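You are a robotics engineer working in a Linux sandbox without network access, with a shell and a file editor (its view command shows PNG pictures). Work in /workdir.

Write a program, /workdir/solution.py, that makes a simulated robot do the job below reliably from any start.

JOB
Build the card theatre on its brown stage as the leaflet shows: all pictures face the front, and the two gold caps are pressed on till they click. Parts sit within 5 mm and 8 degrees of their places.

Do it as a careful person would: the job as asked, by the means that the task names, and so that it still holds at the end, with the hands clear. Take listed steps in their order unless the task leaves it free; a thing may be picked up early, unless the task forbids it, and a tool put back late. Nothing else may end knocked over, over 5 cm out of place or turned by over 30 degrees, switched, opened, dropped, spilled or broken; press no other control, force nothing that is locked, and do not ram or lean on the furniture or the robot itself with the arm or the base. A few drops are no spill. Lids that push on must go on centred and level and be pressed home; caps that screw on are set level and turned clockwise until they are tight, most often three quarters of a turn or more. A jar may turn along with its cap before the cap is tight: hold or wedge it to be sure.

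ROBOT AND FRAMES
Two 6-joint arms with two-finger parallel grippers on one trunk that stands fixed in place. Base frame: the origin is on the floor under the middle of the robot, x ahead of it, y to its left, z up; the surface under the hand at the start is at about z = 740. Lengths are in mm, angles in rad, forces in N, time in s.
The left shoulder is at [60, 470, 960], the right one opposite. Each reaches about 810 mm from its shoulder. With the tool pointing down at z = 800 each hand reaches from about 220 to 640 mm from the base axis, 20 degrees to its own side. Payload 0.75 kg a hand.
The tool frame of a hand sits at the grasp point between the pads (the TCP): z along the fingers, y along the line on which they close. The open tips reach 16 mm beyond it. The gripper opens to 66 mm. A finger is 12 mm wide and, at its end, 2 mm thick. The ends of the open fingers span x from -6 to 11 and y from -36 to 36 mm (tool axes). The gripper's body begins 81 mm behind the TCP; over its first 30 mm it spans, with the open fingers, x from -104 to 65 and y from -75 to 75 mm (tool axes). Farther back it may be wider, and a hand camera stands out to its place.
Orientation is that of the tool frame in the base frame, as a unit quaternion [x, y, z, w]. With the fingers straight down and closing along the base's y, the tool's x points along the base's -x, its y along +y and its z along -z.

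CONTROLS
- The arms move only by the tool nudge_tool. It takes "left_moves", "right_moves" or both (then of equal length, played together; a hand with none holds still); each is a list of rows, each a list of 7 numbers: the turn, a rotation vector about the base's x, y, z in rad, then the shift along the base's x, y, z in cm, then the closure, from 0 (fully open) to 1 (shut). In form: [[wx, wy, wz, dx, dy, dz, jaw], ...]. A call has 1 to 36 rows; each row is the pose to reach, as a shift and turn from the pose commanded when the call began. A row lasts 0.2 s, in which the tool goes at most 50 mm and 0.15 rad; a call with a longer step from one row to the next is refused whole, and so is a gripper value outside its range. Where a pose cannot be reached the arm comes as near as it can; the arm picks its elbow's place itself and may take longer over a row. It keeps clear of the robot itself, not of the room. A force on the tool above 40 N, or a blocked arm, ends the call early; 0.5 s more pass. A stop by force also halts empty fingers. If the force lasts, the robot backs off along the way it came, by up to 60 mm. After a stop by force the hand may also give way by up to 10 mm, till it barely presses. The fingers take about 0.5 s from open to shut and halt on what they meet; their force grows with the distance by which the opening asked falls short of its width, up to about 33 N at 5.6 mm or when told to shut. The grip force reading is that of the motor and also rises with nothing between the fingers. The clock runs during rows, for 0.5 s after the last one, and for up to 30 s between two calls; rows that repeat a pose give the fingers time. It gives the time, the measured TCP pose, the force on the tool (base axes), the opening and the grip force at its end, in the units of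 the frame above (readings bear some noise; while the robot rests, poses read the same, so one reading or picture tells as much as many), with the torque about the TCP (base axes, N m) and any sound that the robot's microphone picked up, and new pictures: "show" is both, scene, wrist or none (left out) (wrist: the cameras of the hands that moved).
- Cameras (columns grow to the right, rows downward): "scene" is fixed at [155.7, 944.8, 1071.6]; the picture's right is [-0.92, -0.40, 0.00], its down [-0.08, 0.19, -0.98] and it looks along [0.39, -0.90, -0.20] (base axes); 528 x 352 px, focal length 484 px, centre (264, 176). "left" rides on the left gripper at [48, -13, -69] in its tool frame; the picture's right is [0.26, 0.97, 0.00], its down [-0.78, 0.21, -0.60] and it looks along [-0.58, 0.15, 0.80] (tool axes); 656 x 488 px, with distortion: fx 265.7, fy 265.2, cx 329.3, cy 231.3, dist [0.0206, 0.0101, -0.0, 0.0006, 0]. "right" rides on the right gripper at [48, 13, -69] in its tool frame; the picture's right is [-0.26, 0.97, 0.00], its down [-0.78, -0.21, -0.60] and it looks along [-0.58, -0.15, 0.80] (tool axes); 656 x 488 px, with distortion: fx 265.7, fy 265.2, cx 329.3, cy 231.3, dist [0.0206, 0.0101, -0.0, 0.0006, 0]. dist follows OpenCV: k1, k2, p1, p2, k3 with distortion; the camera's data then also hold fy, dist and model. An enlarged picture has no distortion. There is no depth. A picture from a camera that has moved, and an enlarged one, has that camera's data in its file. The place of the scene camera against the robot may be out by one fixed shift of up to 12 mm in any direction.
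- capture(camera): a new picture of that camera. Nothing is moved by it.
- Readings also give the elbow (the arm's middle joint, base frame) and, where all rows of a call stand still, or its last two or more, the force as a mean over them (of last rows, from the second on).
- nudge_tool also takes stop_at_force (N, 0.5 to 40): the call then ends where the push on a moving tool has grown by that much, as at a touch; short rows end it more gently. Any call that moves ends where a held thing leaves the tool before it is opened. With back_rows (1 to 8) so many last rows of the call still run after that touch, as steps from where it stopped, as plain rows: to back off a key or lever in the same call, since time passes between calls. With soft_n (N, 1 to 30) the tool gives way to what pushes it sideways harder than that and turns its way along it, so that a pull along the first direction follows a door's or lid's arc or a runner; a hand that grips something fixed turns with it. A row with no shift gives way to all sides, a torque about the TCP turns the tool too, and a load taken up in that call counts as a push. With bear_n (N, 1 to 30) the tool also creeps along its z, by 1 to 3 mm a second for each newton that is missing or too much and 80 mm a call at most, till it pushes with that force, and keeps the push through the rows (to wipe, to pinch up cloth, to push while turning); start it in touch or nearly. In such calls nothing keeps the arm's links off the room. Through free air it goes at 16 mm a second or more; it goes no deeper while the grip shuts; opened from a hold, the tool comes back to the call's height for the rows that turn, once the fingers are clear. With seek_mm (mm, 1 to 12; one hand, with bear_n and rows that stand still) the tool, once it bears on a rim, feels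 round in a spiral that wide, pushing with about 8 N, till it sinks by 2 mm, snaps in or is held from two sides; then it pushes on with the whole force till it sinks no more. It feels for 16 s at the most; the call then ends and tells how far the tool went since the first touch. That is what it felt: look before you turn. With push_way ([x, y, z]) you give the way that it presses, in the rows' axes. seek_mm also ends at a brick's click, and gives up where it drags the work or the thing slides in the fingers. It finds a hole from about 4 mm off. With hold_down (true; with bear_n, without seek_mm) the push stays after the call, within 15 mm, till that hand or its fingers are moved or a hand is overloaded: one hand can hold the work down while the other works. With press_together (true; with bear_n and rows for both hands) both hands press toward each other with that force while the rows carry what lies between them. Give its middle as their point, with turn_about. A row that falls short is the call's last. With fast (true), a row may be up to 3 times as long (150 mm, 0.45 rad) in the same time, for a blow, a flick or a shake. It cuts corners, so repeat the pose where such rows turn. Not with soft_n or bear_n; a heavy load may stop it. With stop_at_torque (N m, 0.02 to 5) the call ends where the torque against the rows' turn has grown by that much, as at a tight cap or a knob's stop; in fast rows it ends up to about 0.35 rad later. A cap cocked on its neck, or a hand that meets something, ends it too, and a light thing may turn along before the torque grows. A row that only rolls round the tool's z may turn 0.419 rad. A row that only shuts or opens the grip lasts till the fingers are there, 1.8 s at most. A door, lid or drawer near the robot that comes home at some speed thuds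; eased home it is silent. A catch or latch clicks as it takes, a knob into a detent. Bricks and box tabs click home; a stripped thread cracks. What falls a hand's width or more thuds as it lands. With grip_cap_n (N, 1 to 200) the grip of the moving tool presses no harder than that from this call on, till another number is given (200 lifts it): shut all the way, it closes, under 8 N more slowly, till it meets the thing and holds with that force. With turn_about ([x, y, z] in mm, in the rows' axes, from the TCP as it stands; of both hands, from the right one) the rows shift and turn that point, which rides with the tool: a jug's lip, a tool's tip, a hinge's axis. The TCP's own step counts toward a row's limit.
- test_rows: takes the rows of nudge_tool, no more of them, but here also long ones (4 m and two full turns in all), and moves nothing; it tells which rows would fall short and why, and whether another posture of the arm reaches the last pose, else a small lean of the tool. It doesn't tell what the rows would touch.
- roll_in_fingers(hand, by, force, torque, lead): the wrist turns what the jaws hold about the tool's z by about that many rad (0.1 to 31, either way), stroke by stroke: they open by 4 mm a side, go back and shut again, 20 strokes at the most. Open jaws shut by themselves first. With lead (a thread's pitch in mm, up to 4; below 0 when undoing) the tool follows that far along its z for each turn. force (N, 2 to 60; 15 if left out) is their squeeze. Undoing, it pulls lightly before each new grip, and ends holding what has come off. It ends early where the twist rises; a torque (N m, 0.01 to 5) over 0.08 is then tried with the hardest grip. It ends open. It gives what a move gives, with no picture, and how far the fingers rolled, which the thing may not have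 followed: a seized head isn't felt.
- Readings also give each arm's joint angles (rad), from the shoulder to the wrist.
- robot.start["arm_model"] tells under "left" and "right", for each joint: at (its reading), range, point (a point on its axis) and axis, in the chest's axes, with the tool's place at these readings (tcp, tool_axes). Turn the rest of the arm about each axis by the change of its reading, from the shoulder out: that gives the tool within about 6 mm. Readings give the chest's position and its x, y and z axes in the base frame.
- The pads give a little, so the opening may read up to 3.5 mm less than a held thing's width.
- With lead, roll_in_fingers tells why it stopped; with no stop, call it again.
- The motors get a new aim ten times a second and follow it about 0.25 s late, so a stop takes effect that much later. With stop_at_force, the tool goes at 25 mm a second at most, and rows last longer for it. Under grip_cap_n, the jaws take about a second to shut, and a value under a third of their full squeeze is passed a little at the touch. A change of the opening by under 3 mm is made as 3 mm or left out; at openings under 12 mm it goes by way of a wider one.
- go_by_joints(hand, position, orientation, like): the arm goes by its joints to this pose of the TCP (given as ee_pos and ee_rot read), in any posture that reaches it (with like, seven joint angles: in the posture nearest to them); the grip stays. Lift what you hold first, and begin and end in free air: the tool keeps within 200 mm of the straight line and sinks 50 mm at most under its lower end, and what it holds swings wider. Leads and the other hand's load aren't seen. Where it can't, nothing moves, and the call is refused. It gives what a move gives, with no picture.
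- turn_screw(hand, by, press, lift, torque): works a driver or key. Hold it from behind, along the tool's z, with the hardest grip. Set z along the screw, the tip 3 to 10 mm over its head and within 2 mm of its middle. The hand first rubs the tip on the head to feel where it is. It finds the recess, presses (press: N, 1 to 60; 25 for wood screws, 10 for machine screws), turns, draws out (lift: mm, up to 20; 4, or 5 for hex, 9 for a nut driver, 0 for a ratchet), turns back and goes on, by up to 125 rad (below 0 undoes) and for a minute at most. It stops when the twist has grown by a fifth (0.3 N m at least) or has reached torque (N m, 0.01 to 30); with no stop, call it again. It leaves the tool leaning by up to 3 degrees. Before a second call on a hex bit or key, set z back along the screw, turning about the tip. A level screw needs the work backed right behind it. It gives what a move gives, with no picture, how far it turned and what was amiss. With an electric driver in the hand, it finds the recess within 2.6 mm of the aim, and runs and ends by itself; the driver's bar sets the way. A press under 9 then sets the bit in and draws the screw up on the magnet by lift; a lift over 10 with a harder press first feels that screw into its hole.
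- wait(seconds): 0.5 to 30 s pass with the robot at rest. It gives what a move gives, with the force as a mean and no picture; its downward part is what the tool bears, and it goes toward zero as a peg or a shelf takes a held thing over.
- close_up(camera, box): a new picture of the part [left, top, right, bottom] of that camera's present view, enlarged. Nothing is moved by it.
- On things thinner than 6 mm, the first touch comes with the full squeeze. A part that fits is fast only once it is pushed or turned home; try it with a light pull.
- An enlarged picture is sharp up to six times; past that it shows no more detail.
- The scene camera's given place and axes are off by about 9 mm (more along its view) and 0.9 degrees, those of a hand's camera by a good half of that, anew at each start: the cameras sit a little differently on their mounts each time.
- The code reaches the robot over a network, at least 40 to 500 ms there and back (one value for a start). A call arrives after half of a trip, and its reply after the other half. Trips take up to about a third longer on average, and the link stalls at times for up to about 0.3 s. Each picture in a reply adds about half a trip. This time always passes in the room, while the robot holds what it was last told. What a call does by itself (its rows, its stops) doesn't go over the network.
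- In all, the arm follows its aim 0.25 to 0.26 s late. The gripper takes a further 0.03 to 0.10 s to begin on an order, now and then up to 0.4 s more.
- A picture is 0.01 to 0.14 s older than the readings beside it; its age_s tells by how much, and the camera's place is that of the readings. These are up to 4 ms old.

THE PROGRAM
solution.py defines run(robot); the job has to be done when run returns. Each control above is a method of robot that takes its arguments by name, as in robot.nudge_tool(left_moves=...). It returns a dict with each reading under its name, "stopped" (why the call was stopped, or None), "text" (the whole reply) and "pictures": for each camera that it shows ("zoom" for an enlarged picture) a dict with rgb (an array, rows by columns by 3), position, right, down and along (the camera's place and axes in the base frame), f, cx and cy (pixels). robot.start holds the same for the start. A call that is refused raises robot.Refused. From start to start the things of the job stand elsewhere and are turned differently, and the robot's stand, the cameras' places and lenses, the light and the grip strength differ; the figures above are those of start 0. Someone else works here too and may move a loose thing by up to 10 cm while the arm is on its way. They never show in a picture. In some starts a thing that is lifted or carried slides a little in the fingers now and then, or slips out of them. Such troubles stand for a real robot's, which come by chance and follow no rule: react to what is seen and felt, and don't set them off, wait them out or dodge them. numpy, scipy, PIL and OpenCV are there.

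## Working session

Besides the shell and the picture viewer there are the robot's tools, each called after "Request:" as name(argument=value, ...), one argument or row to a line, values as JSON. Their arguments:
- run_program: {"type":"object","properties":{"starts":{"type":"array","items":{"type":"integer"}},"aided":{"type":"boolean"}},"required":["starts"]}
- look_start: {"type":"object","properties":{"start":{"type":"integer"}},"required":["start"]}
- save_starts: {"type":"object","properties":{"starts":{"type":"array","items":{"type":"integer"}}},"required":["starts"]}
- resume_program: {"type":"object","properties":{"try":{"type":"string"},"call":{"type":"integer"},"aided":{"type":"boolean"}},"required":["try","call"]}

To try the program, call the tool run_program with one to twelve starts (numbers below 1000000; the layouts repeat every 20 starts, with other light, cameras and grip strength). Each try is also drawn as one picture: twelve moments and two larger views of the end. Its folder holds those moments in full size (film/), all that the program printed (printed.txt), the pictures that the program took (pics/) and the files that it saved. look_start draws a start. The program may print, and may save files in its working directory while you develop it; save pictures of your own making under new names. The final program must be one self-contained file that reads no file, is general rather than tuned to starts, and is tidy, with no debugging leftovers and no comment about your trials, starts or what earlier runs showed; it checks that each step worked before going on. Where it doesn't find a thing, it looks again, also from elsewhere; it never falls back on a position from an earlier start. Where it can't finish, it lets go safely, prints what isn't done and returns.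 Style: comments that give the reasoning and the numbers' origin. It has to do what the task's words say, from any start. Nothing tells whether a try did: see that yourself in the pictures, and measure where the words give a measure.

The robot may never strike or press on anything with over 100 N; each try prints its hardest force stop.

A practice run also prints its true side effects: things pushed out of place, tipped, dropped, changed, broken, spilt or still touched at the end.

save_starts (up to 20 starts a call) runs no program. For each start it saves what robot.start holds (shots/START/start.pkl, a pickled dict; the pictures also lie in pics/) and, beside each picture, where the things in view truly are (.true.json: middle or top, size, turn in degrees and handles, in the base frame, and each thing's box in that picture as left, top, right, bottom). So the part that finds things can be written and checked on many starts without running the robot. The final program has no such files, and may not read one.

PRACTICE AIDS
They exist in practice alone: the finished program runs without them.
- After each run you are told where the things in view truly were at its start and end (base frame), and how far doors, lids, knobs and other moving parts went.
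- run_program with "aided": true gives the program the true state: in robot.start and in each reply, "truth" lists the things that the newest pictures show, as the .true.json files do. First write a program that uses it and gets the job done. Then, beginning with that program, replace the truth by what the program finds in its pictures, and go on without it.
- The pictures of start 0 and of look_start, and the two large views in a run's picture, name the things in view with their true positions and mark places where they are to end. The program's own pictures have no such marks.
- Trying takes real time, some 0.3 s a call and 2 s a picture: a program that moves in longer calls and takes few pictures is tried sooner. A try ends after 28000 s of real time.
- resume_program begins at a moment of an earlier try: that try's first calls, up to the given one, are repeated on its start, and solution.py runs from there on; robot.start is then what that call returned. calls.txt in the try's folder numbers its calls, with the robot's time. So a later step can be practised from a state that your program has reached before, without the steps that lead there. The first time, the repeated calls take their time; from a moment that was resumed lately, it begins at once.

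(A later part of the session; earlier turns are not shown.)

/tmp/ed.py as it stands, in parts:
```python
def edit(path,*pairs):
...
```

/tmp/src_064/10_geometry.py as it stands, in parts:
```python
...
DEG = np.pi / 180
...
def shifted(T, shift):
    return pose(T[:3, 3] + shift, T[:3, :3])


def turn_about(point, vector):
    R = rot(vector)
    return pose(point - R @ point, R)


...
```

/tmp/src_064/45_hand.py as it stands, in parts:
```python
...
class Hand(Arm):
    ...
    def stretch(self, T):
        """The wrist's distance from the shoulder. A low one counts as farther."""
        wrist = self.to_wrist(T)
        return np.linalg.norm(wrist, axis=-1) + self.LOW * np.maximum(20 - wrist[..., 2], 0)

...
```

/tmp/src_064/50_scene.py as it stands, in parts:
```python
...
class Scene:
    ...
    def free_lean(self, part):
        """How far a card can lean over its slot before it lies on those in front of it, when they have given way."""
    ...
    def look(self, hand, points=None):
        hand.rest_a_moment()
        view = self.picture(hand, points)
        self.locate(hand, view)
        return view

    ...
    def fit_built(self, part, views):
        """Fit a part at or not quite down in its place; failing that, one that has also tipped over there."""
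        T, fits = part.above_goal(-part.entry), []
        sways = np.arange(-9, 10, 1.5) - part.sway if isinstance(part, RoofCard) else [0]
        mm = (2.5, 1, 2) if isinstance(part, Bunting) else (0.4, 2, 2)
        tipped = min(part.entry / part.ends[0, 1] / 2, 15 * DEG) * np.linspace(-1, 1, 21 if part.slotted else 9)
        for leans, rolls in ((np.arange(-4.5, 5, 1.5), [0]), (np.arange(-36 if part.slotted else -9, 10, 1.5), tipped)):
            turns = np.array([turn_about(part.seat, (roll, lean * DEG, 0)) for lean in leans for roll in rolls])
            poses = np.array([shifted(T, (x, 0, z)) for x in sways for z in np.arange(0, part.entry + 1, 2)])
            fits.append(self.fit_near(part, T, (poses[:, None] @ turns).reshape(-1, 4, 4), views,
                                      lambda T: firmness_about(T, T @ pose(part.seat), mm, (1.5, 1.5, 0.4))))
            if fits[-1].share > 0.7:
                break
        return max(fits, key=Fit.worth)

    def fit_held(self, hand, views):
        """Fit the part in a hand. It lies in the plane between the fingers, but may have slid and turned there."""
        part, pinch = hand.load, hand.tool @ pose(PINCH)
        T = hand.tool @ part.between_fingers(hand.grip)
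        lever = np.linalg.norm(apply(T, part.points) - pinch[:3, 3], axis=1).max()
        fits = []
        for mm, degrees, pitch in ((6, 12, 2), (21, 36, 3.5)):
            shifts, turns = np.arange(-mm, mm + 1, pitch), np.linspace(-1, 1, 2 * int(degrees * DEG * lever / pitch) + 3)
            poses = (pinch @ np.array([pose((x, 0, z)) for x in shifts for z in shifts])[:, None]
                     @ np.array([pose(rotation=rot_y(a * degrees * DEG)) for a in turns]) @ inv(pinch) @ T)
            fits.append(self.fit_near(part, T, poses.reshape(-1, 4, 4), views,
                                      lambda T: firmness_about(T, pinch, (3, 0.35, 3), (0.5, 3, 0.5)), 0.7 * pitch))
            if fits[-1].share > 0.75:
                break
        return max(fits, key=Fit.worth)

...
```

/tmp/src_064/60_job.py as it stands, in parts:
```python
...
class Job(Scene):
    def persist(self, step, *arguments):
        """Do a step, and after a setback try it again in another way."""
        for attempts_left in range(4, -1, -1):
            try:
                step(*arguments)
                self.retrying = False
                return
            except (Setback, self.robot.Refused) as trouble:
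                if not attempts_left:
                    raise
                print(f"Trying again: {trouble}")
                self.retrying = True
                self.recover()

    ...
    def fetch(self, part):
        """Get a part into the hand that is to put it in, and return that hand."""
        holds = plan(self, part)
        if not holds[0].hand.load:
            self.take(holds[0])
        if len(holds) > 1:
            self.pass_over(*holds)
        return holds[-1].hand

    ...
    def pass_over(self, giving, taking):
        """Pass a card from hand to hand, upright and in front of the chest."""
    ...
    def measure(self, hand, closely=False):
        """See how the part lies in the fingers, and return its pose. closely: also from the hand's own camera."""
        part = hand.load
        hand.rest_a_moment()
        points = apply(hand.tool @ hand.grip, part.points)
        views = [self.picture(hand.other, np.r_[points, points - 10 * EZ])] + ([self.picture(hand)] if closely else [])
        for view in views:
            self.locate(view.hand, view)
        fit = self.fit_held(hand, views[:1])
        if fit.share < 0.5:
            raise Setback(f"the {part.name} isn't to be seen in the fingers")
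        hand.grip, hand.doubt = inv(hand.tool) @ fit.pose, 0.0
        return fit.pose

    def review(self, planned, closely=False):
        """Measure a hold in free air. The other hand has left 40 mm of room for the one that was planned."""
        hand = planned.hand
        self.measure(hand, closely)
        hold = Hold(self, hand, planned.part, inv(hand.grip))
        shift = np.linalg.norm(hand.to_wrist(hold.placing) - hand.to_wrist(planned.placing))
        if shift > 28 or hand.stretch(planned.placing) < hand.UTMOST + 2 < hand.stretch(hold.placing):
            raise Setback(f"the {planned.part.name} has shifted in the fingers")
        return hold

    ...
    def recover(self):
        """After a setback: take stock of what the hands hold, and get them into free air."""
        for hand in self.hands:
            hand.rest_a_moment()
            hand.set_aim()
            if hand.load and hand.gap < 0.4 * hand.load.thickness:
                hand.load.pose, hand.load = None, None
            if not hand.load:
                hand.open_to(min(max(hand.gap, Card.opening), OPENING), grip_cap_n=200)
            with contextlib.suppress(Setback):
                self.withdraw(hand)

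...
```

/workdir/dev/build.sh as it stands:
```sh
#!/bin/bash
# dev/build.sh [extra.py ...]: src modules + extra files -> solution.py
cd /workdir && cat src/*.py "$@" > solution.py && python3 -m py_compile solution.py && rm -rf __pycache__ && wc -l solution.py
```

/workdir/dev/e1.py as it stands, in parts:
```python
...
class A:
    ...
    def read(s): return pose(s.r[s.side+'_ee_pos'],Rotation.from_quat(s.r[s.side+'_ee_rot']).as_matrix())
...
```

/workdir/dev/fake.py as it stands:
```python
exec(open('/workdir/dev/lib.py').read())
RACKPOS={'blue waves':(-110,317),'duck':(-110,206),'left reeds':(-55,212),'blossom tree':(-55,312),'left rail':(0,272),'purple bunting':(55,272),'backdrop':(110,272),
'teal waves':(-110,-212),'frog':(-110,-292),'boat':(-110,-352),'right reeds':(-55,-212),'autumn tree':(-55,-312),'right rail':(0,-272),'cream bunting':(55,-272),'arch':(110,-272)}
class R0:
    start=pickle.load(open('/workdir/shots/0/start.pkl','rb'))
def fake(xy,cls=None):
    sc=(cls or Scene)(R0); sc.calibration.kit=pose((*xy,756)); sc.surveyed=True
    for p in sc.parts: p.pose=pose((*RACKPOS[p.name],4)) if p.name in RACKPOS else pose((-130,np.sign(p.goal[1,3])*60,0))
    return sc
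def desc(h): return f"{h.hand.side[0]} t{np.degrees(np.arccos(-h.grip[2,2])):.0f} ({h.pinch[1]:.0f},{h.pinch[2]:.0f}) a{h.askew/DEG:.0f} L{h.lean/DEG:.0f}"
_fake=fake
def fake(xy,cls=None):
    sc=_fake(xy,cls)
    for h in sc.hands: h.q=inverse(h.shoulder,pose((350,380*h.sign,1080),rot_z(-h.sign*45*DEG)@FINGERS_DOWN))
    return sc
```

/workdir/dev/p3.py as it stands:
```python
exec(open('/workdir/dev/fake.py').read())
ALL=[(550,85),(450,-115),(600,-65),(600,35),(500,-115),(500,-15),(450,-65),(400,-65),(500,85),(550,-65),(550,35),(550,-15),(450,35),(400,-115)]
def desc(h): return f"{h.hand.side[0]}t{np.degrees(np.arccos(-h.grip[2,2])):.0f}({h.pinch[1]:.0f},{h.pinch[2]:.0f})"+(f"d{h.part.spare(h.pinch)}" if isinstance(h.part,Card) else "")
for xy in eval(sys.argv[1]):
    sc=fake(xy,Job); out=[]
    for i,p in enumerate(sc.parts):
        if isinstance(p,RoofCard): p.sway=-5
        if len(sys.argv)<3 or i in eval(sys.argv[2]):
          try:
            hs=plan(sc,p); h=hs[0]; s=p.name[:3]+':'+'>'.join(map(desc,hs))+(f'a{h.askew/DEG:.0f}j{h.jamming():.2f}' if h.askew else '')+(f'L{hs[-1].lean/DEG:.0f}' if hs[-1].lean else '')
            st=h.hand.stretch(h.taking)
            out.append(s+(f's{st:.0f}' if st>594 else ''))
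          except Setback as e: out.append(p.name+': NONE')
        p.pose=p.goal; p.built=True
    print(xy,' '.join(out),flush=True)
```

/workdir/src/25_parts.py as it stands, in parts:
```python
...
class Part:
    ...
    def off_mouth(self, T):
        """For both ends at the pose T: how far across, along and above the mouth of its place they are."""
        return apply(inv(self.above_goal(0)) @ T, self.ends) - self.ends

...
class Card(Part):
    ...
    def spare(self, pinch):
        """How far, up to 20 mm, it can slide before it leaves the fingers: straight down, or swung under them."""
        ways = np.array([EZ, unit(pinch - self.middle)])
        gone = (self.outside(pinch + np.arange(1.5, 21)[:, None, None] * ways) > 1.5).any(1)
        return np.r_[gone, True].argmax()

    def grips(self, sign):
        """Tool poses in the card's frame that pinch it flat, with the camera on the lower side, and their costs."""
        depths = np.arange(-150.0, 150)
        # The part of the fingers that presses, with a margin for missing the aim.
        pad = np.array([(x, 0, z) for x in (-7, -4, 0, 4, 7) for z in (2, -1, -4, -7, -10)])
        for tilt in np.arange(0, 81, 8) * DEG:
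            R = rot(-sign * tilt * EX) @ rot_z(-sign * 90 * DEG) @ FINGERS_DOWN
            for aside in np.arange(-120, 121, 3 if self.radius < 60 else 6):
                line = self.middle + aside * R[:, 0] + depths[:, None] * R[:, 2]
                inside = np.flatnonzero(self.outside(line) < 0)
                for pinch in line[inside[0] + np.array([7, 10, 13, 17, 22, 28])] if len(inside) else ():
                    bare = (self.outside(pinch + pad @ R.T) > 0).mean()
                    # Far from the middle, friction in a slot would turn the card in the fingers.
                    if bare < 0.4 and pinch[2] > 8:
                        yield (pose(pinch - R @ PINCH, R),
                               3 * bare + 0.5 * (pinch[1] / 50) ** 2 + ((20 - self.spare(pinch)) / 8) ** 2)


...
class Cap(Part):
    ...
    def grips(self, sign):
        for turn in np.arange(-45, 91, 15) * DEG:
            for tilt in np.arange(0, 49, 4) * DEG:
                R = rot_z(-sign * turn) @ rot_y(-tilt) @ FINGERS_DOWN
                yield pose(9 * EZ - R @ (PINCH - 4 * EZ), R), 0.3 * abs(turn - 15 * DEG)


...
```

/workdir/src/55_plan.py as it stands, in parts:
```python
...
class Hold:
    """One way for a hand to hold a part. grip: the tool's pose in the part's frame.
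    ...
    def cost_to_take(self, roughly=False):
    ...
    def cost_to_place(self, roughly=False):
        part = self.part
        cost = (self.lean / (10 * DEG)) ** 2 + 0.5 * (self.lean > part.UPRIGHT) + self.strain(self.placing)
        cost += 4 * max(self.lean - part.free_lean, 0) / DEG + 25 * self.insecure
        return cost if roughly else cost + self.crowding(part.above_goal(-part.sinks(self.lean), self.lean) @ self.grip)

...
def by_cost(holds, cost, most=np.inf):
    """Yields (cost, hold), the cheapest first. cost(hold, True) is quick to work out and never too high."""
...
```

```bash
cd /workdir && cat src/45_hand.py && sed -n 1,60p src/40_arm.py
```

```text
# ----------------------------------------------------------------------------------------------
# The hands, in the kit's frame
# ----------------------------------------------------------------------------------------------

class Calibration:
    """A Kalman filter, fed by every picture, for what ties the readings to the kit's frame.

    The state: a step of the kit's pose, then for each arm the errors of its six joint readings and a step of
    its tool. The wrist's readings are out by some degrees, the other joints' by about half a degree.
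    """
    ARM = [0.009] * 3 + [0.035] * 3 + [1.0] * 3 + [0.006] * 3
    # What such a model leaves unexplained from one posture to the next.
    REST = np.array([0.5] * 3 + [0.002] * 3)

    def __init__(self):
        self.kit, self.state = pose((500, 0, MAT_HEIGHT)), np.zeros(30)
        self.covariance = np.diag(np.array([30, 30, 6, 0.003, 0.003, 0.08] + 2 * self.ARM) ** 2)

    def kit_pose(self):
        return moved(self.kit, self.state[:6])


class Hand(Arm):
    """An arm with its fingers and camera.

    load: the part that it holds; grip: that part's pose in the tool frame; doubt: by how many rad the part may
    have turned in the fingers since it was last seen.
    """
    # Distances between shoulder and wrist: for moving about, for steering finely, and for need. Beyond that, the
    # friction in the nearly straight arm reads as a force that stops it.
    EASY, STRETCH, UTMOST = 590.0, 595.0, 600.0
    # The shoulder's range ends a little above the level; below, the reach is less by this much for each mm.
    LOW = 0.25

    def __init__(self, robot, side, calibration):
        super().__init__(robot, side)
        self.calibration, self.own = calibration, slice(6, 18) if side == "left" else slice(18, 30)
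        picture = robot.start["pictures"][side]
        u, _, v = np.linalg.svd(np.array([picture["right"], picture["down"], picture["along"]]).T)
        self.mount = inv(self.pose) @ pose(picture["position"], u @ v)
        self.rest, self.rest_at = np.zeros(6), np.zeros(3)
        self.load, self.grip, self.doubt = None, None, 0.0

    def true_pose(self, state):
        own = state[self.own]
        return (inv(moved(self.calibration.kit, state[:6])) @ forward(self.shoulder, self.q + own[:6])
                @ moved(np.eye(4), own[6:]))

    def rest_near(self, T):
        """What the last picture showed beyond the model; it holds only near where it was taken."""
        return self.rest * np.exp(-(np.linalg.norm(T[:3, 3] - self.rest_at) / 80) ** 2)

    @property
    def tool(self):
        T = self.true_pose(self.calibration.state)
        return moved(T, self.rest_near(T))

    def in_base(self, T):
        return self.calibration.kit_pose() @ T @ inv(moved(np.eye(4), self.calibration.state[self.own][6:]))

    def joints_for(self, T):
        return inverse(self.shoulder, self.in_base(moved(T, -self.rest_near(T)))) - self.calibration.state[self.own][:6]

    def to_wrist(self, T):
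        """From the shoulder to the wrist, for one tool pose or many."""
        wrist = inv(moved(np.eye(4), self.calibration.state[self.own][6:])) @ (0, 0, -WRIST_TO_TCP, 1)
        return (T @ wrist)[..., :3] - apply(inv(self.calibration.kit_pose()), self.shoulder)

    def stretch(self, T):
        """The wrist's distance from the shoulder. A low one counts as farther."""
        wrist = self.to_wrist(T)
        return np.linalg.norm(wrist, axis=-1) + self.LOW * np.maximum(20 - wrist[..., 2], 0)

    def drawn_in(self, T, reach=EASY):
        """T brought within reach: by a turn about its lower end, short of a straight wrist, and the rest by a shift."""
        pivot = apply(T @ self.grip, self.load.seat) if self.load else apply(T, PINCH)
        for _ in range(20):
            if self.stretch(T) <= self.EASY or self.joints_for(T)[4] < 0.3:
                break
            axis = -EY if self.load else unit(np.cross(T[:3, 2], unit(self.to_wrist(T)) - self.LOW * EZ))
            T = turn_about(pivot, DEG * axis) @ T
        return shifted(T, -unit(self.to_wrist(T) * [1, 1, 0]) * max(self.stretch(T) - reach, 0))

    def at_ease(self, T):
        """Whether a pose is well inside the joints' ranges and away from the straight wrist."""
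        q = self.joints_for(T)
        return (self.stretch(T) < self.UTMOST + 2 and np.linalg.norm(self.to_wrist(T)[:2]) > 150 and q[1] < 1.19
                and abs(q[3]) < 2.4 and 0.2 < q[4] < 2.12 and abs(q[5]) < 2.9)

    def move(self, poses, **options):
        if not self.follow([forward(self.shoulder, self.joints_for(T)) for T in poses], **options):
            raise Setback(f"the {self.side} arm was stopped")

    def go_straight(self, T, mm=6):
        self.move(line_to(self.tool, T, mm, mm / 150))

    def steer(self, T, near_enough, tries=8):
        """Aim at a nearby pose again and again; friction leaves each try about a millimetre off."""
        for _ in range(tries):
            if near_enough():
                return True
            self.move([T, T], insist=0.5)
        return near_enough()

    def creep(self, poses, there):
        """Go on from pose to pose until there() holds. Unlike steering, this never turns back."""
        for T in poses:
            if there():
                return True
            self.move([T, T])
        return there()

    def settle_at(self, T, mm):
        """Make up for friction at the end of a move. What is left of over 9 mm isn't due to friction."""
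        def off():
            return np.linalg.norm(apply(self.tool, PINCH) - apply(T, PINCH))

        if off() > 9:
            raise Setback(f"something is in the {self.side} hand's way")
        self.steer(T, lambda: off() < mm, 4)

    def open_to(self, gap, **options):
        self.jaw = 1 - gap / OPENING
        self.send([self.aim], **options)

    def rest_a_moment(self):
        self.call(self.robot.wait, seconds=0.5)

    @functools.lru_cache(64)
    def body(self, gap):
        """Balls (x, y, z, radius) that cover the hand, in the tool's frame."""
        fingers = [(*np.mean([finger_corner(s, gap, n, outside, back) for n in near], 0), 0.05 * back)
                   for s in (-1, 1) for back in (0, 4, 8, 14, 21, 30, 40, 50) for outside in (0, 1)
                   for near in ([0], [1], [0, 1])]
        knuckles = [(x, s * (gap / 2 + 13), z, 14) for s in (-1, 1) for x in (-11, 11) for z in (-44, -60)]
        rail = [(x, y, -86, 19) for x in (-6, 6) for y in range(-60, 61, 15)]
        camera = [(50, -13 * self.sign, -78, 17), (30, -13 * self.sign, -82, 10)]
        housing = [(x, y, z, 27) for x, z in ((-85, -112), (-62, -124)) for y in (-5, 5)]
        wrist = [(-6, 0, z, 35) for z in range(-200, -119, 20)]
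        return np.array(fingers + knuckles + rail + camera + housing + wrist)

    def laden_body(self):
        body = np.concatenate([self.body(gap) for gap in {round(self.gap), round(OPENING * (1 - self.jaw))}])
        if not self.load:
            return body
        points = apply(self.grip, self.load.points)
        return np.r_[body, np.c_[points, 1 + self.doubt * np.linalg.norm(points - PINCH, axis=1)]]

    def balls(self, T=None, body=None):
        """The hand and forearm in the kit's frame."""
        T, body = self.tool if T is None else T, self.body(round(self.gap)) if body is None else body
        elbow, wrist, _ = arm_points(self.shoulder, inverse(self.shoulder, self.in_base(T)))
        forearm = apply(inv(self.calibration.kit_pose()), np.linspace(wrist, elbow, 9))
        return np.r_[np.c_[apply(T, body[:, :3]), body[:, 3]], np.c_[forearm, np.full(9, 38)]]


def gap_between(a, b):
    return (cdist(a[:, :3], b[:, :3]) - a[:, 3:] - b[:, 3]).min()


def behind_balls(eye, points, balls):
    way, far = unit(points - eye), np.linalg.norm(points - eye, axis=1)
    centres = balls[:, :3] - eye
    along = way @ centres.T
    near_ray = (centres ** 2).sum(1) - along ** 2 < (balls[:, 3] + np.clip(3 + 2 * balls[:, 3], 0, 6)) ** 2
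    return (near_ray & (along > 0) & (along < far[:, None] + 3)).any(1)

# ----------------------------------------------------------------------------------------------
# One arm, in the terms of its own readings
# ----------------------------------------------------------------------------------------------

class Setback(Exception):
    """A step didn't work out."""


class Arm:
    """Moves an arm so that its reading, not just its command, gets where it should.

    A joint sags under the arm's weight, and follows its command only once that is ahead by more than its
    friction allows. Both are added to the commands.
    """
    # Fitted to commands and readings in free air: rad per mm of the weight's lever, and rad to either side.
    SAG = np.array([0, 41, 36, 95, 65, 0]) * 1e-6
    PLAY = np.array([5.2, 14.3, 9.2, 3.6, 2.6, 6.0]) * 1e-3
    # The straight arm's wrist is 605.8 mm from the shoulder; a row beyond that would end its call.
    LONGEST = 604.5

    def __init__(self, robot, side):
        self.robot, self.side = robot, side
        self.sign = 1 if side == "left" else -1
        self.signs = np.array([-self.sign, 1, 1, -self.sign, 1, -self.sign])
        model = robot.start["arm_model"][side]
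        self.shoulder = np.round(robot.start["chest position"]) + model["point"][1]
        self.jaw, self.aim, self.other = 0.0, None, None
        self.note(robot.start)

    def call(self, control, **arguments):
        """An arm at rest creeps, so both arms take in every reply."""
        reply = control(**arguments)
        self.note(reply)
        self.other.note(reply)

    def note(self, reply):
        """Take in a reading. The angles come in steps of 1.5 mrad, so they are refined with the tool's pose."""
        self.reply, self.gap = reply, reply[self.side + "_finger_gap"]
        q = np.array(reply[self.side + "_joint angles"])[[0, 1, 3, 4, 5, 6]] * self.signs
        read = pose(reply[self.side + "_ee_pos"], Rotation.from_quat(reply[self.side + "_ee_rot"]).as_matrix())
        T, noise = forward(self.shoulder, q), np.array([0.1] * 3 + [0.001] * 3)
        J = np.array([step_between(T, forward(self.shoulder, q + 1e-5 * e)) / noise / 1e-5 for e in np.eye(6)])
        self.q = q + np.linalg.solve(J @ J.T + np.eye(6) / 0.0006 ** 2, J @ (step_between(T, read) / noise))
        self.pose = forward(self.shoulder, self.q)

    def heard(self):
        return " ".join(line for line in self.reply["text"].splitlines() if line.startswith("heard"))

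    def sag(self, q):
        def height(angles):
            return apply(forward(self.shoulder, angles), -100 * EZ)[2]

        return self.SAG * (np.array([height(q + 1e-4 * e) for e in np.eye(6)]) - height(q)) / 1e-4

    def within_reach(self, T):
        wrist = T[:3, 3] - WRIST_TO_TCP * T[:3, 2] - self.shoulder
        return shifted(T, -unit(wrist) * max(np.linalg.norm(wrist) - self.LONGEST, 0))

    def set_aim(self):
```

```bash
cd /workdir && cat > dev/p4.py <<'EOF'
exec(open('/workdir/dev/fake.py').read())
def desc(h): return f"{h.hand.side[0]}t{np.degrees(np.arccos(-h.grip[2,2])):.0f}({h.pinch[1]:.0f},{h.pinch[2]:.0f})"+(f"d{h.part.spare(h.pinch)}" if isinstance(h.part,Card) else "")
sc=fake(eval(sys.argv[1]),Job); k=int(sys.argv[2])
for i,p in enumerate(sc.parts[:k]):
    p.pose=p.goal; p.built=True
part=sc.parts[k]
part.free_lean=sc.free_lean(part)
hs=[Hold(sc,hand,part,*g) for hand in sc.hands for g in part.grips(hand.sign)]
import itertools
for c,h in itertools.islice(by_cost(hs,Hold.cost_of_both),int(sys.argv[3]) if len(sys.argv)>3 else 14):
    print(f"{c:.2f}",desc(h),f"own {h.cost:.2f} take {h.cost_to_take(True):.2f}/{h.cost_to_take():.2f} place {h.cost_to_place(True):.2f}/{h.cost_to_place():.2f} a{h.askew/DEG:.0f} L{h.lean/DEG:.0f}")
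EOF
dev/build.sh; time python3 dev/p4.py '(500,-15)' 13; python3 dev/p4.py '(500,-15)' 2
```

```text
2156 solution.py
4.09 rt8(-43,20)d8 own 3.35 take 0.00/0.64 place 0.10/0.10 a0 L0
4.11 rt8(-37,19)d8 own 3.25 take 0.00/0.70 place 0.16/0.16 a0 L0
4.15 rt16(4,20)d8 own 3.11 take 0.00/0.75 place 0.29/0.29 a0 L0
4.18 rt8(-31,19)d8 own 3.17 take 0.00/0.78 place 0.23/0.23 a0 L0
4.19 rt16(-39,20)d8 own 3.41 take 0.00/0.78 place 0.00/0.00 a0 L0
4.22 rt24(3,21)d7 own 3.40 take 0.00/0.81 place 0.00/0.00 a0 L0
4.29 rt16(-33,20)d8 own 3.32 take 0.00/0.97 place 0.00/0.00 a0 L0
4.31 rt16(-8,20)d8 own 3.12 take 0.00/1.07 place 0.13/0.13 a0 L0
4.34 rt16(-2,20)d7 own 3.50 take 0.00/0.64 place 0.20/0.20 a0 L0
4.39 rt24(-3,20)d8 own 3.01 take 0.00/1.38 place 0.00/0.00 a0 L0
4.42 rt8(-49,20)d8 own 3.58 take 0.00/0.60 place 0.05/0.24 a0 L0
4.45 rt16(11,20)d8 own 3.13 take 0.00/0.93 place 0.39/0.39 a0 L0
4.48 rt24(-36,20)d7 own 3.65 take 0.00/0.83 place 0.00/0.00 a0 L0
4.49 rt24(10,20)d7 own 3.42 take 0.00/1.05 place 0.03/0.03 a0 L0
3.63 lt24(23,21)d9 own 2.63 take 0.00/0.59 place 0.06/0.42 a0 L0
3.76 lt8(40,19)d11 own 1.95 take 0.00/0.79 place 0.51/1.02 a0 L3
3.83 lt8(37,20)d10 own 2.20 take 0.00/0.61 place 0.56/1.01 a0 L3
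3.85 lt32(1,22)d8 own 3.03 take 0.00/0.50 place 0.03/0.32 a0 L0
3.92 lt16(39,19)d11 own 1.82 take 0.00/1.38 place 0.18/0.72 a0 L0
4.01 lt24(20,22)d8 own 3.32 take 0.00/0.40 place 0.08/0.29 a0 L0
4.02 lt16(20,19)d11 own 1.84 take 0.00/1.20 place 0.46/0.97 a0 L0
4.06 lt16(17,19)d11 own 1.70 take 0.00/1.35 place 0.45/1.01 a0 L1
4.10 lt16(40,22)d8 own 3.42 take 0.00/0.34 place 0.17/0.34 a0 L0
4.10 lt40(2,22)d8 own 3.06 take 0.00/0.64 place 0.00/0.39 a0 L0
4.11 lt8(19,19)d11 own 1.70 take 0.00/0.82 place 1.59/1.60 a0 L8
4.13 lt24(15,20)d10 own 2.12 take 0.00/1.35 place 0.11/0.65 a0 L0
4.15 lt24(0,22)d8 own 3.24 take 0.00/0.40 place 0.30/0.52 a0 L0
4.16 lt24(19,20)d11 own 1.73 take 0.00/1.76 place 0.09/0.68 a0 L0
real	0m4.794s
user	0m4.671s
sys	0m0.144s
```

```bash
cd /workdir && python3 - <<'EOF'
exec(open('/workdir/dev/ed.py').read())
edit('src/25_parts.py',("3 * bare + 0.5 * (pinch[1] / 50) ** 2 + ((20","3 * bare + abs(pinch[1]) / 40 + ((20"))
EOF
dev/build.sh; python3 dev/p4.py '(600,35)' 12 10; echo; python3 dev/p4.py '(600,35)' 11 10; echo; python3 dev/p4.py '(600,-65)' 12 10; echo; python3 dev/p4.py '(600,-65)' 11 10; time python3 dev/p3.py '[(600,35),(600,-65),(500,-15),(400,-115)]'
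```

```text
2156 solution.py
7.67 rt56(-81,115)d20 own 2.21 take 5.44/5.44 place 0.02/0.02 a22 L0
7.74 rt56(-85,118)d18 own 2.37 take 5.36/5.36 place 0.01/0.01 a22 L0
7.78 rt56(-76,112)d20 own 2.08 take 5.67/5.67 place 0.03/0.03 a22 L0
7.79 rt32(-84,111)d19 own 2.17 take 5.13/5.13 place 0.49/0.49 a24 L3
7.80 rt48(-79,114)d18 own 2.17 take 5.49/5.49 place 0.14/0.14 a23 L0
7.83 rt32(-87,116)d16 own 2.48 take 4.87/4.87 place 0.47/0.47 a25 L3
7.86 rt40(-85,113)d17 own 2.37 take 5.15/5.15 place 0.34/0.34 a23 L0
7.91 rt48(-84,111)d19 own 2.24 take 5.56/5.56 place 0.10/0.10 a22 L0
7.96 rt40(-78,113)d18 own 2.10 take 5.43/5.43 place 0.43/0.43 a23 L0
7.98 rt40(-82,109)d20 own 2.13 take 5.48/5.48 place 0.37/0.37 a23 L0

12.71 lt56(89,120)d14 own 3.08 take 5.42/5.42 place 4.21/4.21 a24 L15
12.81 lt56(85,118)d18 own 2.37 take 5.66/5.66 place 4.78/4.78 a24 L15
13.78 lt56(85,111)d17 own 2.45 take 6.00/6.00 place 5.32/5.32 a24 L15
13.81 lt56(89,113)d13 own 3.28 take 5.78/5.78 place 4.74/4.74 a24 L15
13.84 lt48(90,124)d11 own 4.01 take 5.06/5.06 place 4.78/4.78 a24 L15
14.42 lt64(88,117)d14 own 3.11 take 6.49/6.49 place 4.83/4.83 a25 L15
14.55 lt56(89,106)d13 own 3.28 take 5.96/5.96 place 5.31/5.31 a24 L15
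14.64 lt64(88,124)d12 own 3.55 take 6.88/6.88 place 4.22/4.22 a25 L15
14.77 lt48(90,117)d12 own 3.75 take 5.86/5.86 place 5.16/5.16 a24 L15
14.85 lt48(87,122)d14 own 2.87 take 6.65/6.65 place 5.32/5.32 a24 L15

5.96 rt24(-16,119)d16 own 0.70 take 4.75/4.75 place 0.51/0.51 a25 L3
6.04 rt24(-23,120)d16 own 0.86 take 4.75/4.75 place 0.42/0.42 a25 L3
6.09 rt16(-65,119)d17 own 1.77 take 3.94/3.94 place 0.38/0.38 a26 L2
6.18 rt32(-2,116)d20 own 0.11 take 5.65/5.65 place 0.42/0.42 a24 L1
6.18 rt16(-63,114)d20 own 1.60 take 4.21/4.21 place 0.37/0.37 a25 L2
6.19 rt32(3,120)d16 own 0.38 take 5.40/5.40 place 0.41/0.41 a25 L2
6.20 rt24(-14,115)d20 own 0.40 take 5.29/5.29 place 0.51/0.51 a25 L3
6.23 rt24(-29,119)d17 own 0.91 take 4.91/4.91 place 0.41/0.41 a25 L2
6.23 rt32(-5,120)d16 own 0.42 take 5.39/5.39 place 0.41/0.41 a25 L1
6.25 rt16(-21,119)d17 own 0.68 take 4.28/4.28 place 1.29/1.29 a26 L6

53.06 lt56(89,120)d14 own 3.08 take 5.19/5.19 place 44.79/44.79 a22 L24
53.90 lt48(90,124)d11 own 4.01 take 4.94/4.94 place 44.95/44.95 a23 L24
55.26 lt56(91,122)d11 own 4.08 take 7.08/7.08 place 44.09/44.09 a22 L24
56.52 lt56(85,118)d18 own 2.37 take 5.43/5.43 place 48.71/48.71 a22 L25
56.57 lt56(91,115)d11 own 4.08 take 7.45/7.45 place 45.04/45.04 a22 L24
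57.60 lt56(89,113)d13 own 3.28 take 5.56/5.56 place 48.76/48.76 a22 L25
58.08 lt48(87,122)d14 own 2.87 take 6.54/6.54 place 48.67/48.67 a23 L25
58.11 lt48(90,117)d12 own 3.75 take 5.74/5.74 place 48.62/48.62 a23 L25
58.48 lt48(92,126)d9 own 5.17 take 9.04/9.04 place 44.27/44.27 a23 L24
58.63 lt56(89,127)d8 own 5.24 take 9.51/9.51 place 43.87/43.87 a22 L24
(600, 35) rig:rt28(0,5) lef:lt12(0,5) blu:lt40(2,22)d8L6 tea:rt32(-10,24)d14>lt48(29,25)d12L23 boa:rt40(0,55)d19>lt48(11,43)d14L32 fro:rt48(-3,39)d16L17 duc:lt40(-1,34)d20L8 lef:lt24(4,48)d20L13 rig:rt32(6,59)d16L21 aut:rt48(-9,76)d17L24 blo:lt48(9,76)d17L16 bac:lt56(89,120)d14a24j0.06L15 arc:rt56(-81,115)d20a22j0.09 rig:rt56(-3,23)d5 lef:lt48(0,22)d6 pur:lt40(36,25)d14L22 cre:rt32(-24,23)d16>lt56(16,22)d16L3s595
(600, -65) rig:rt8(0,5) lef:rt20(0,5) blu:lt32(1,22)d8>rt56(-20,21)d9 tea:rt32(-14,24)d14L20 boa:rt40(0,55)d19L21 fro:rt40(-2,35)d18L2 duc:lt40(1,32)d17>rt48(-9,46)d14L6 lef:lt32(9,59)d18L24 rig:rt24(-1,48)d20L10 aut:rt48(-1,72)d20L13 blo:lt48(0,56)d20>rt48(-7,78)d15L25 bac:lt24(10,119)d17>rt56(-85,118)d18a32j0.15L14 arc:rt24(-16,119)d16a25j0.15L3 rig:rt32(2,21)d7 lef:lt56(36,23)d5 pur:lt24(67,22)d17>rt48(-14,23)d15L19s594 cre:rt40(-44,25)d14L3
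(500, -15) rig:rt0(0,5) lef:lt4(0,5) blu:lt32(1,22)d8 tea:rt32(-10,24)d14 boa:rt40(0,55)d19L2 fro:rt24(-2,32)d20 duc:lt40(-1,34)d20 lef:lt24(-1,53)d18 rig:rt24(-1,48)d20 aut:rt48(0,60)d20 blo:lt56(-0,73)d20 bac:lt56(34,119)d16L3 arc:rt32(1,111)d20 rig:rt16(4,20)d8 lef:lt24(-3,21)d7 pur:lt56(10,26)d13 cre:rt32(5,23)d16
(400, -115) rig:rt0(0,5) lef:rt0(0,5) blu:lt32(1,22)d8 tea:rt0(6,24)d14 boa:rt0(0,46)d20 fro:rt8(-1,31)d19 duc:rt24(-2,34)d20 lef:rt24(-1,48)d20 rig:rt0(0,49)d20 aut:rt0(0,73)d20 blo:lt48(-0,60)d20 bac:lt48(27,116)d19L1 arc:rt0(0,112)d20 rig:rt0(0,20)d8 lef:lt32(-2,21)d7 pur:lt48(14,23)d15 cre:rt0(0,21)d18
real	1m57.879s
user	1m57.911s
sys	0m0.145s
```

```bash
cd /workdir && python3 - <<'EOF'
exec(open('/workdir/dev/ed.py').read())
edit('src/60_job.py',
("for attempts_left in range(4, -1, -1):","for attempts_left in range(5, -1, -1):"),
("""        if len(holds) > 1:
            self.pass_over(*holds)
""","""        for giving, taking in zip(holds, holds[1:]):
            self.pass_over(giving, taking)
"""),
("""        fit = self.fit_held(hand, views[:1])
        if fit.share < 0.5:
""","""        fit = self.fit_held(hand, views[:1])
        if fit.share < 0.5:
            fit = self.fit_held(hand, [self.look(hand.other)])
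        if fit.share < 0.5:
"""),
("""        if shift > 28 or hand.stretch(planned.placing) < hand.UTMOST + 2 < hand.stretch(hold.placing):
""","""        out_of_reach = hand.stretch(planned.placing) < hand.UTMOST + 2 < hand.stretch(hold.placing)
        if shift > 28 or out_of_reach or hold.insecure and not planned.insecure:
"""),
("""                hand.load.pose, hand.load = None, None
""","""                # What is lost over its place is looked for there first.
                over_place = np.abs(hand.load.off_mouth(hand.tool @ hand.grip)).max() < 30
                hand.load.pose, hand.load = hand.load.goal if over_place else None, None
"""))
edit('src/50_scene.py',
("""        for mm, degrees, pitch in ((6, 12, 2), (21, 36, 3.5)):""","""        for mm, degrees, pitch in ((6, 12, 2), (21, 36, 3.5), (20, 100, 5)):"""),
("""        for leans, rolls in ((np.arange(-4.5, 5, 1.5), [0]), (np.arange(-36 if part.slotted else -9, 10, 1.5), tipped)):
            turns = np.array([turn_about(part.seat, (roll, lean * DEG, 0)) for lean in leans for roll in rolls])
            poses = np.array([shifted(T, (x, 0, z)) for x in sways for z in np.arange(0, part.entry + 1, 2)])
""","""        upright, leaning = np.arange(-4.5, 5, 1.5), np.arange(-36 if part.slotted else -9, 10, 1.5)
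        heights = np.arange(0, part.entry + 1, 2)
        for leans, rolls, asides in ((upright, [0], [0]), (leaning, tipped, [0]), (upright, tipped, range(-18, 19, 3))):
            turns = np.array([turn_about(part.seat, (roll, lean * DEG, 0)) for lean in leans for roll in rolls])
            poses = np.array([shifted(T, (x, y, z)) for x in sways for y in asides for z in heights])
"""))
EOF
sed -n 60,110p src/40_arm.py; cat dev/e20.py; cat dev/trace.py | head -60; cat dev/sum.sh
```

```text
    def set_aim(self):
        """Rows count from the commanded pose, which no reading tells; a move by the joints sets it."""
        self.aim = self.within_reach(forward(self.shoulder, self.q + self.sag(self.q)))
        self.call(self.robot.go_by_joints, hand=self.side, position=self.aim[:3, 3].tolist(),
                  orientation=Rotation.from_matrix(self.aim[:3, :3]).as_quat().tolist(),
                  like=list(self.reply[self.side + "_joint angles"]))

    def relax(self):
        """Push down with no more than friction can hold, so that the hand stays put when the fingers open."""
        self.send(line_to(self.aim, shifted(forward(self.shoulder, self.q + self.sag(self.q)), -5 * EZ), 48, 0.145))

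    def send(self, aims, **options):
        """Command these poses, one row each. Returns whether they all ran."""
        for first in range(0, len(aims), 36):
            some = [self.within_reach(T) for T in aims[first:first + 36]]
            steps = [step_between(self.aim, T) for T in some]
            rows = [np.r_[s[3:], s[:3] / 10, self.jaw].tolist() for s in steps]
            self.call(self.robot.nudge_tool, **{self.side + "_moves": rows}, **options)
            self.aim = some[-1]
            if self.reply["stopped"] or "bear_n" in options:
                self.aim = self.pose
                return False
            if "out of reach" in self.reply["text"]:
                self.set_aim()
                return False
        return True

    def follow(self, poses, insist=0.0, **options):
        """Make the reading pass through these poses, one row each.

        insist: the share of the joints' present lag beyond their play that is taken to last.
        """
        aims, q = [self.aim], self.q
        lag = inverse(self.shoulder, self.aim) - q - self.sag(q)
        ahead = np.clip(lag, -self.PLAY, self.PLAY)
        extra = insist * (lag - ahead)
        for T in poses:
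            turn = inverse(self.shoulder, T) - q
            share = np.clip(np.abs(turn) / 0.0007 - 0.3, 0, 1)
            q, ahead = q + turn, ahead + share * (np.sign(turn) * self.PLAY - ahead)
            # A nearly straight arm overshoots unless a row changes the elbow's bend by less than a quarter.
            mm = np.clip(40 * (q[2] - STRAIGHT_ELBOW) ** 2, 6, 48)
            aims += line_to(aims[-1], forward(self.shoulder, q + self.sag(q) + ahead + extra), mm, 0.145)
        return self.send(aims[1:], **options)


def line_to(A, B, mm, rad):
    """Poses from A (left out) straight to B, at most so far apart."""
    step = step_between(A, B)
    n = int(max(np.linalg.norm(step[:3]) / mm, np.linalg.norm(step[3:]) / rad)) + 1
    return [moved(A, step * k / n) for k in range(1, n + 1)]
_run0=run
@hook(Job,'persist')
def _(o,self,step,*a):
    if a and isinstance(a[0],Part): checkpoint(self,a[0].name)
    elif step.__name__=='straighten_roof': checkpoint(self,'roof')
    o(self,step,*a)
    if step.__name__=='straighten_roof': log('DONE')
def run(robot):
    try: _run0(Spy(robot))
    except Exception: log(traceback.format_exc()[-700:])
_J=[None,None]
def truth_line(job,hold):
    r=job.robot._r.capture(camera=hold.hand.other.side); out=''
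    T=job.calibration.kit_pose()@hold.part.goal
    for t in r.get('truth') or []:
        n=t.get('name','')
        if 'stage' in n or (hold.part.name.replace('left ','').replace('right ','') in n and abs(t['centre'][1]-T[1,3])<40): out+=f" | {n[:5]} {t['centre']} y{t['yaw']} t{t['tilt']}"
    return out.replace('.0','')
@hook(Job,'slide_in')
def _(o,self,hold):
    _J[:]=self,hold
    try: o(self,hold)
    finally: _J[0]=None
@hook(Arm,'follow')
def _(o,self,*a,**k):
    r=o(self,*a,**k)
    if any(f.name=='draw_out' for f in traceback.extract_stack()): log('       ^',apply(self.tool,PINCH)-self.load.pose[:3,3],f'g{self.gap} s{self.stretch(self.tool):.0f}',np.round(self.reply[self.side+'_wrist_force']).astype(int))
    return r
TRUTH=[False]
@hook(Arm,'send')
def _(o,self,*a,**k):
    r=o(self,*a,**k)
    if _J[0]:
        job,hold=_J
        who=[f.name for f in traceback.extract_stack()[::-1] if f.name not in ('_','<lambda>','follow','move','send')][0]
        if who!='steer': log('       >',who[:6],hold.part.off_mouth(self.tool@self.grip).mean(0) if self.load else apply(self.tool,PINCH)-hold.part.above_goal(0)[:3,3],f'g{self.gap}',np.round(self.reply[self.side+'_wrist_force']).astype(int),truth_line(job,hold) if TRUTH[0] and not self.load and hold.wedged and who!='creep' else '')
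    return r
#!/bin/bash
# dev/sum.sh RUNNO : compact summary of the logs
for d in /workdir/runs/$1_start*; do echo "--- $(basename $d)"; grep -E "SETBACK|!!|Error|DONE" $d/log.txt | grep -v "heard: snap'\]" | cut -c1-${2:-150} | head -${3:-14}; done
```

```bash
cd /workdir && dev/build.sh dev/dbg.py dev/trace.py dev/e20.py && cp -r src /tmp/src_066
```

```text
2322 solution.py
```

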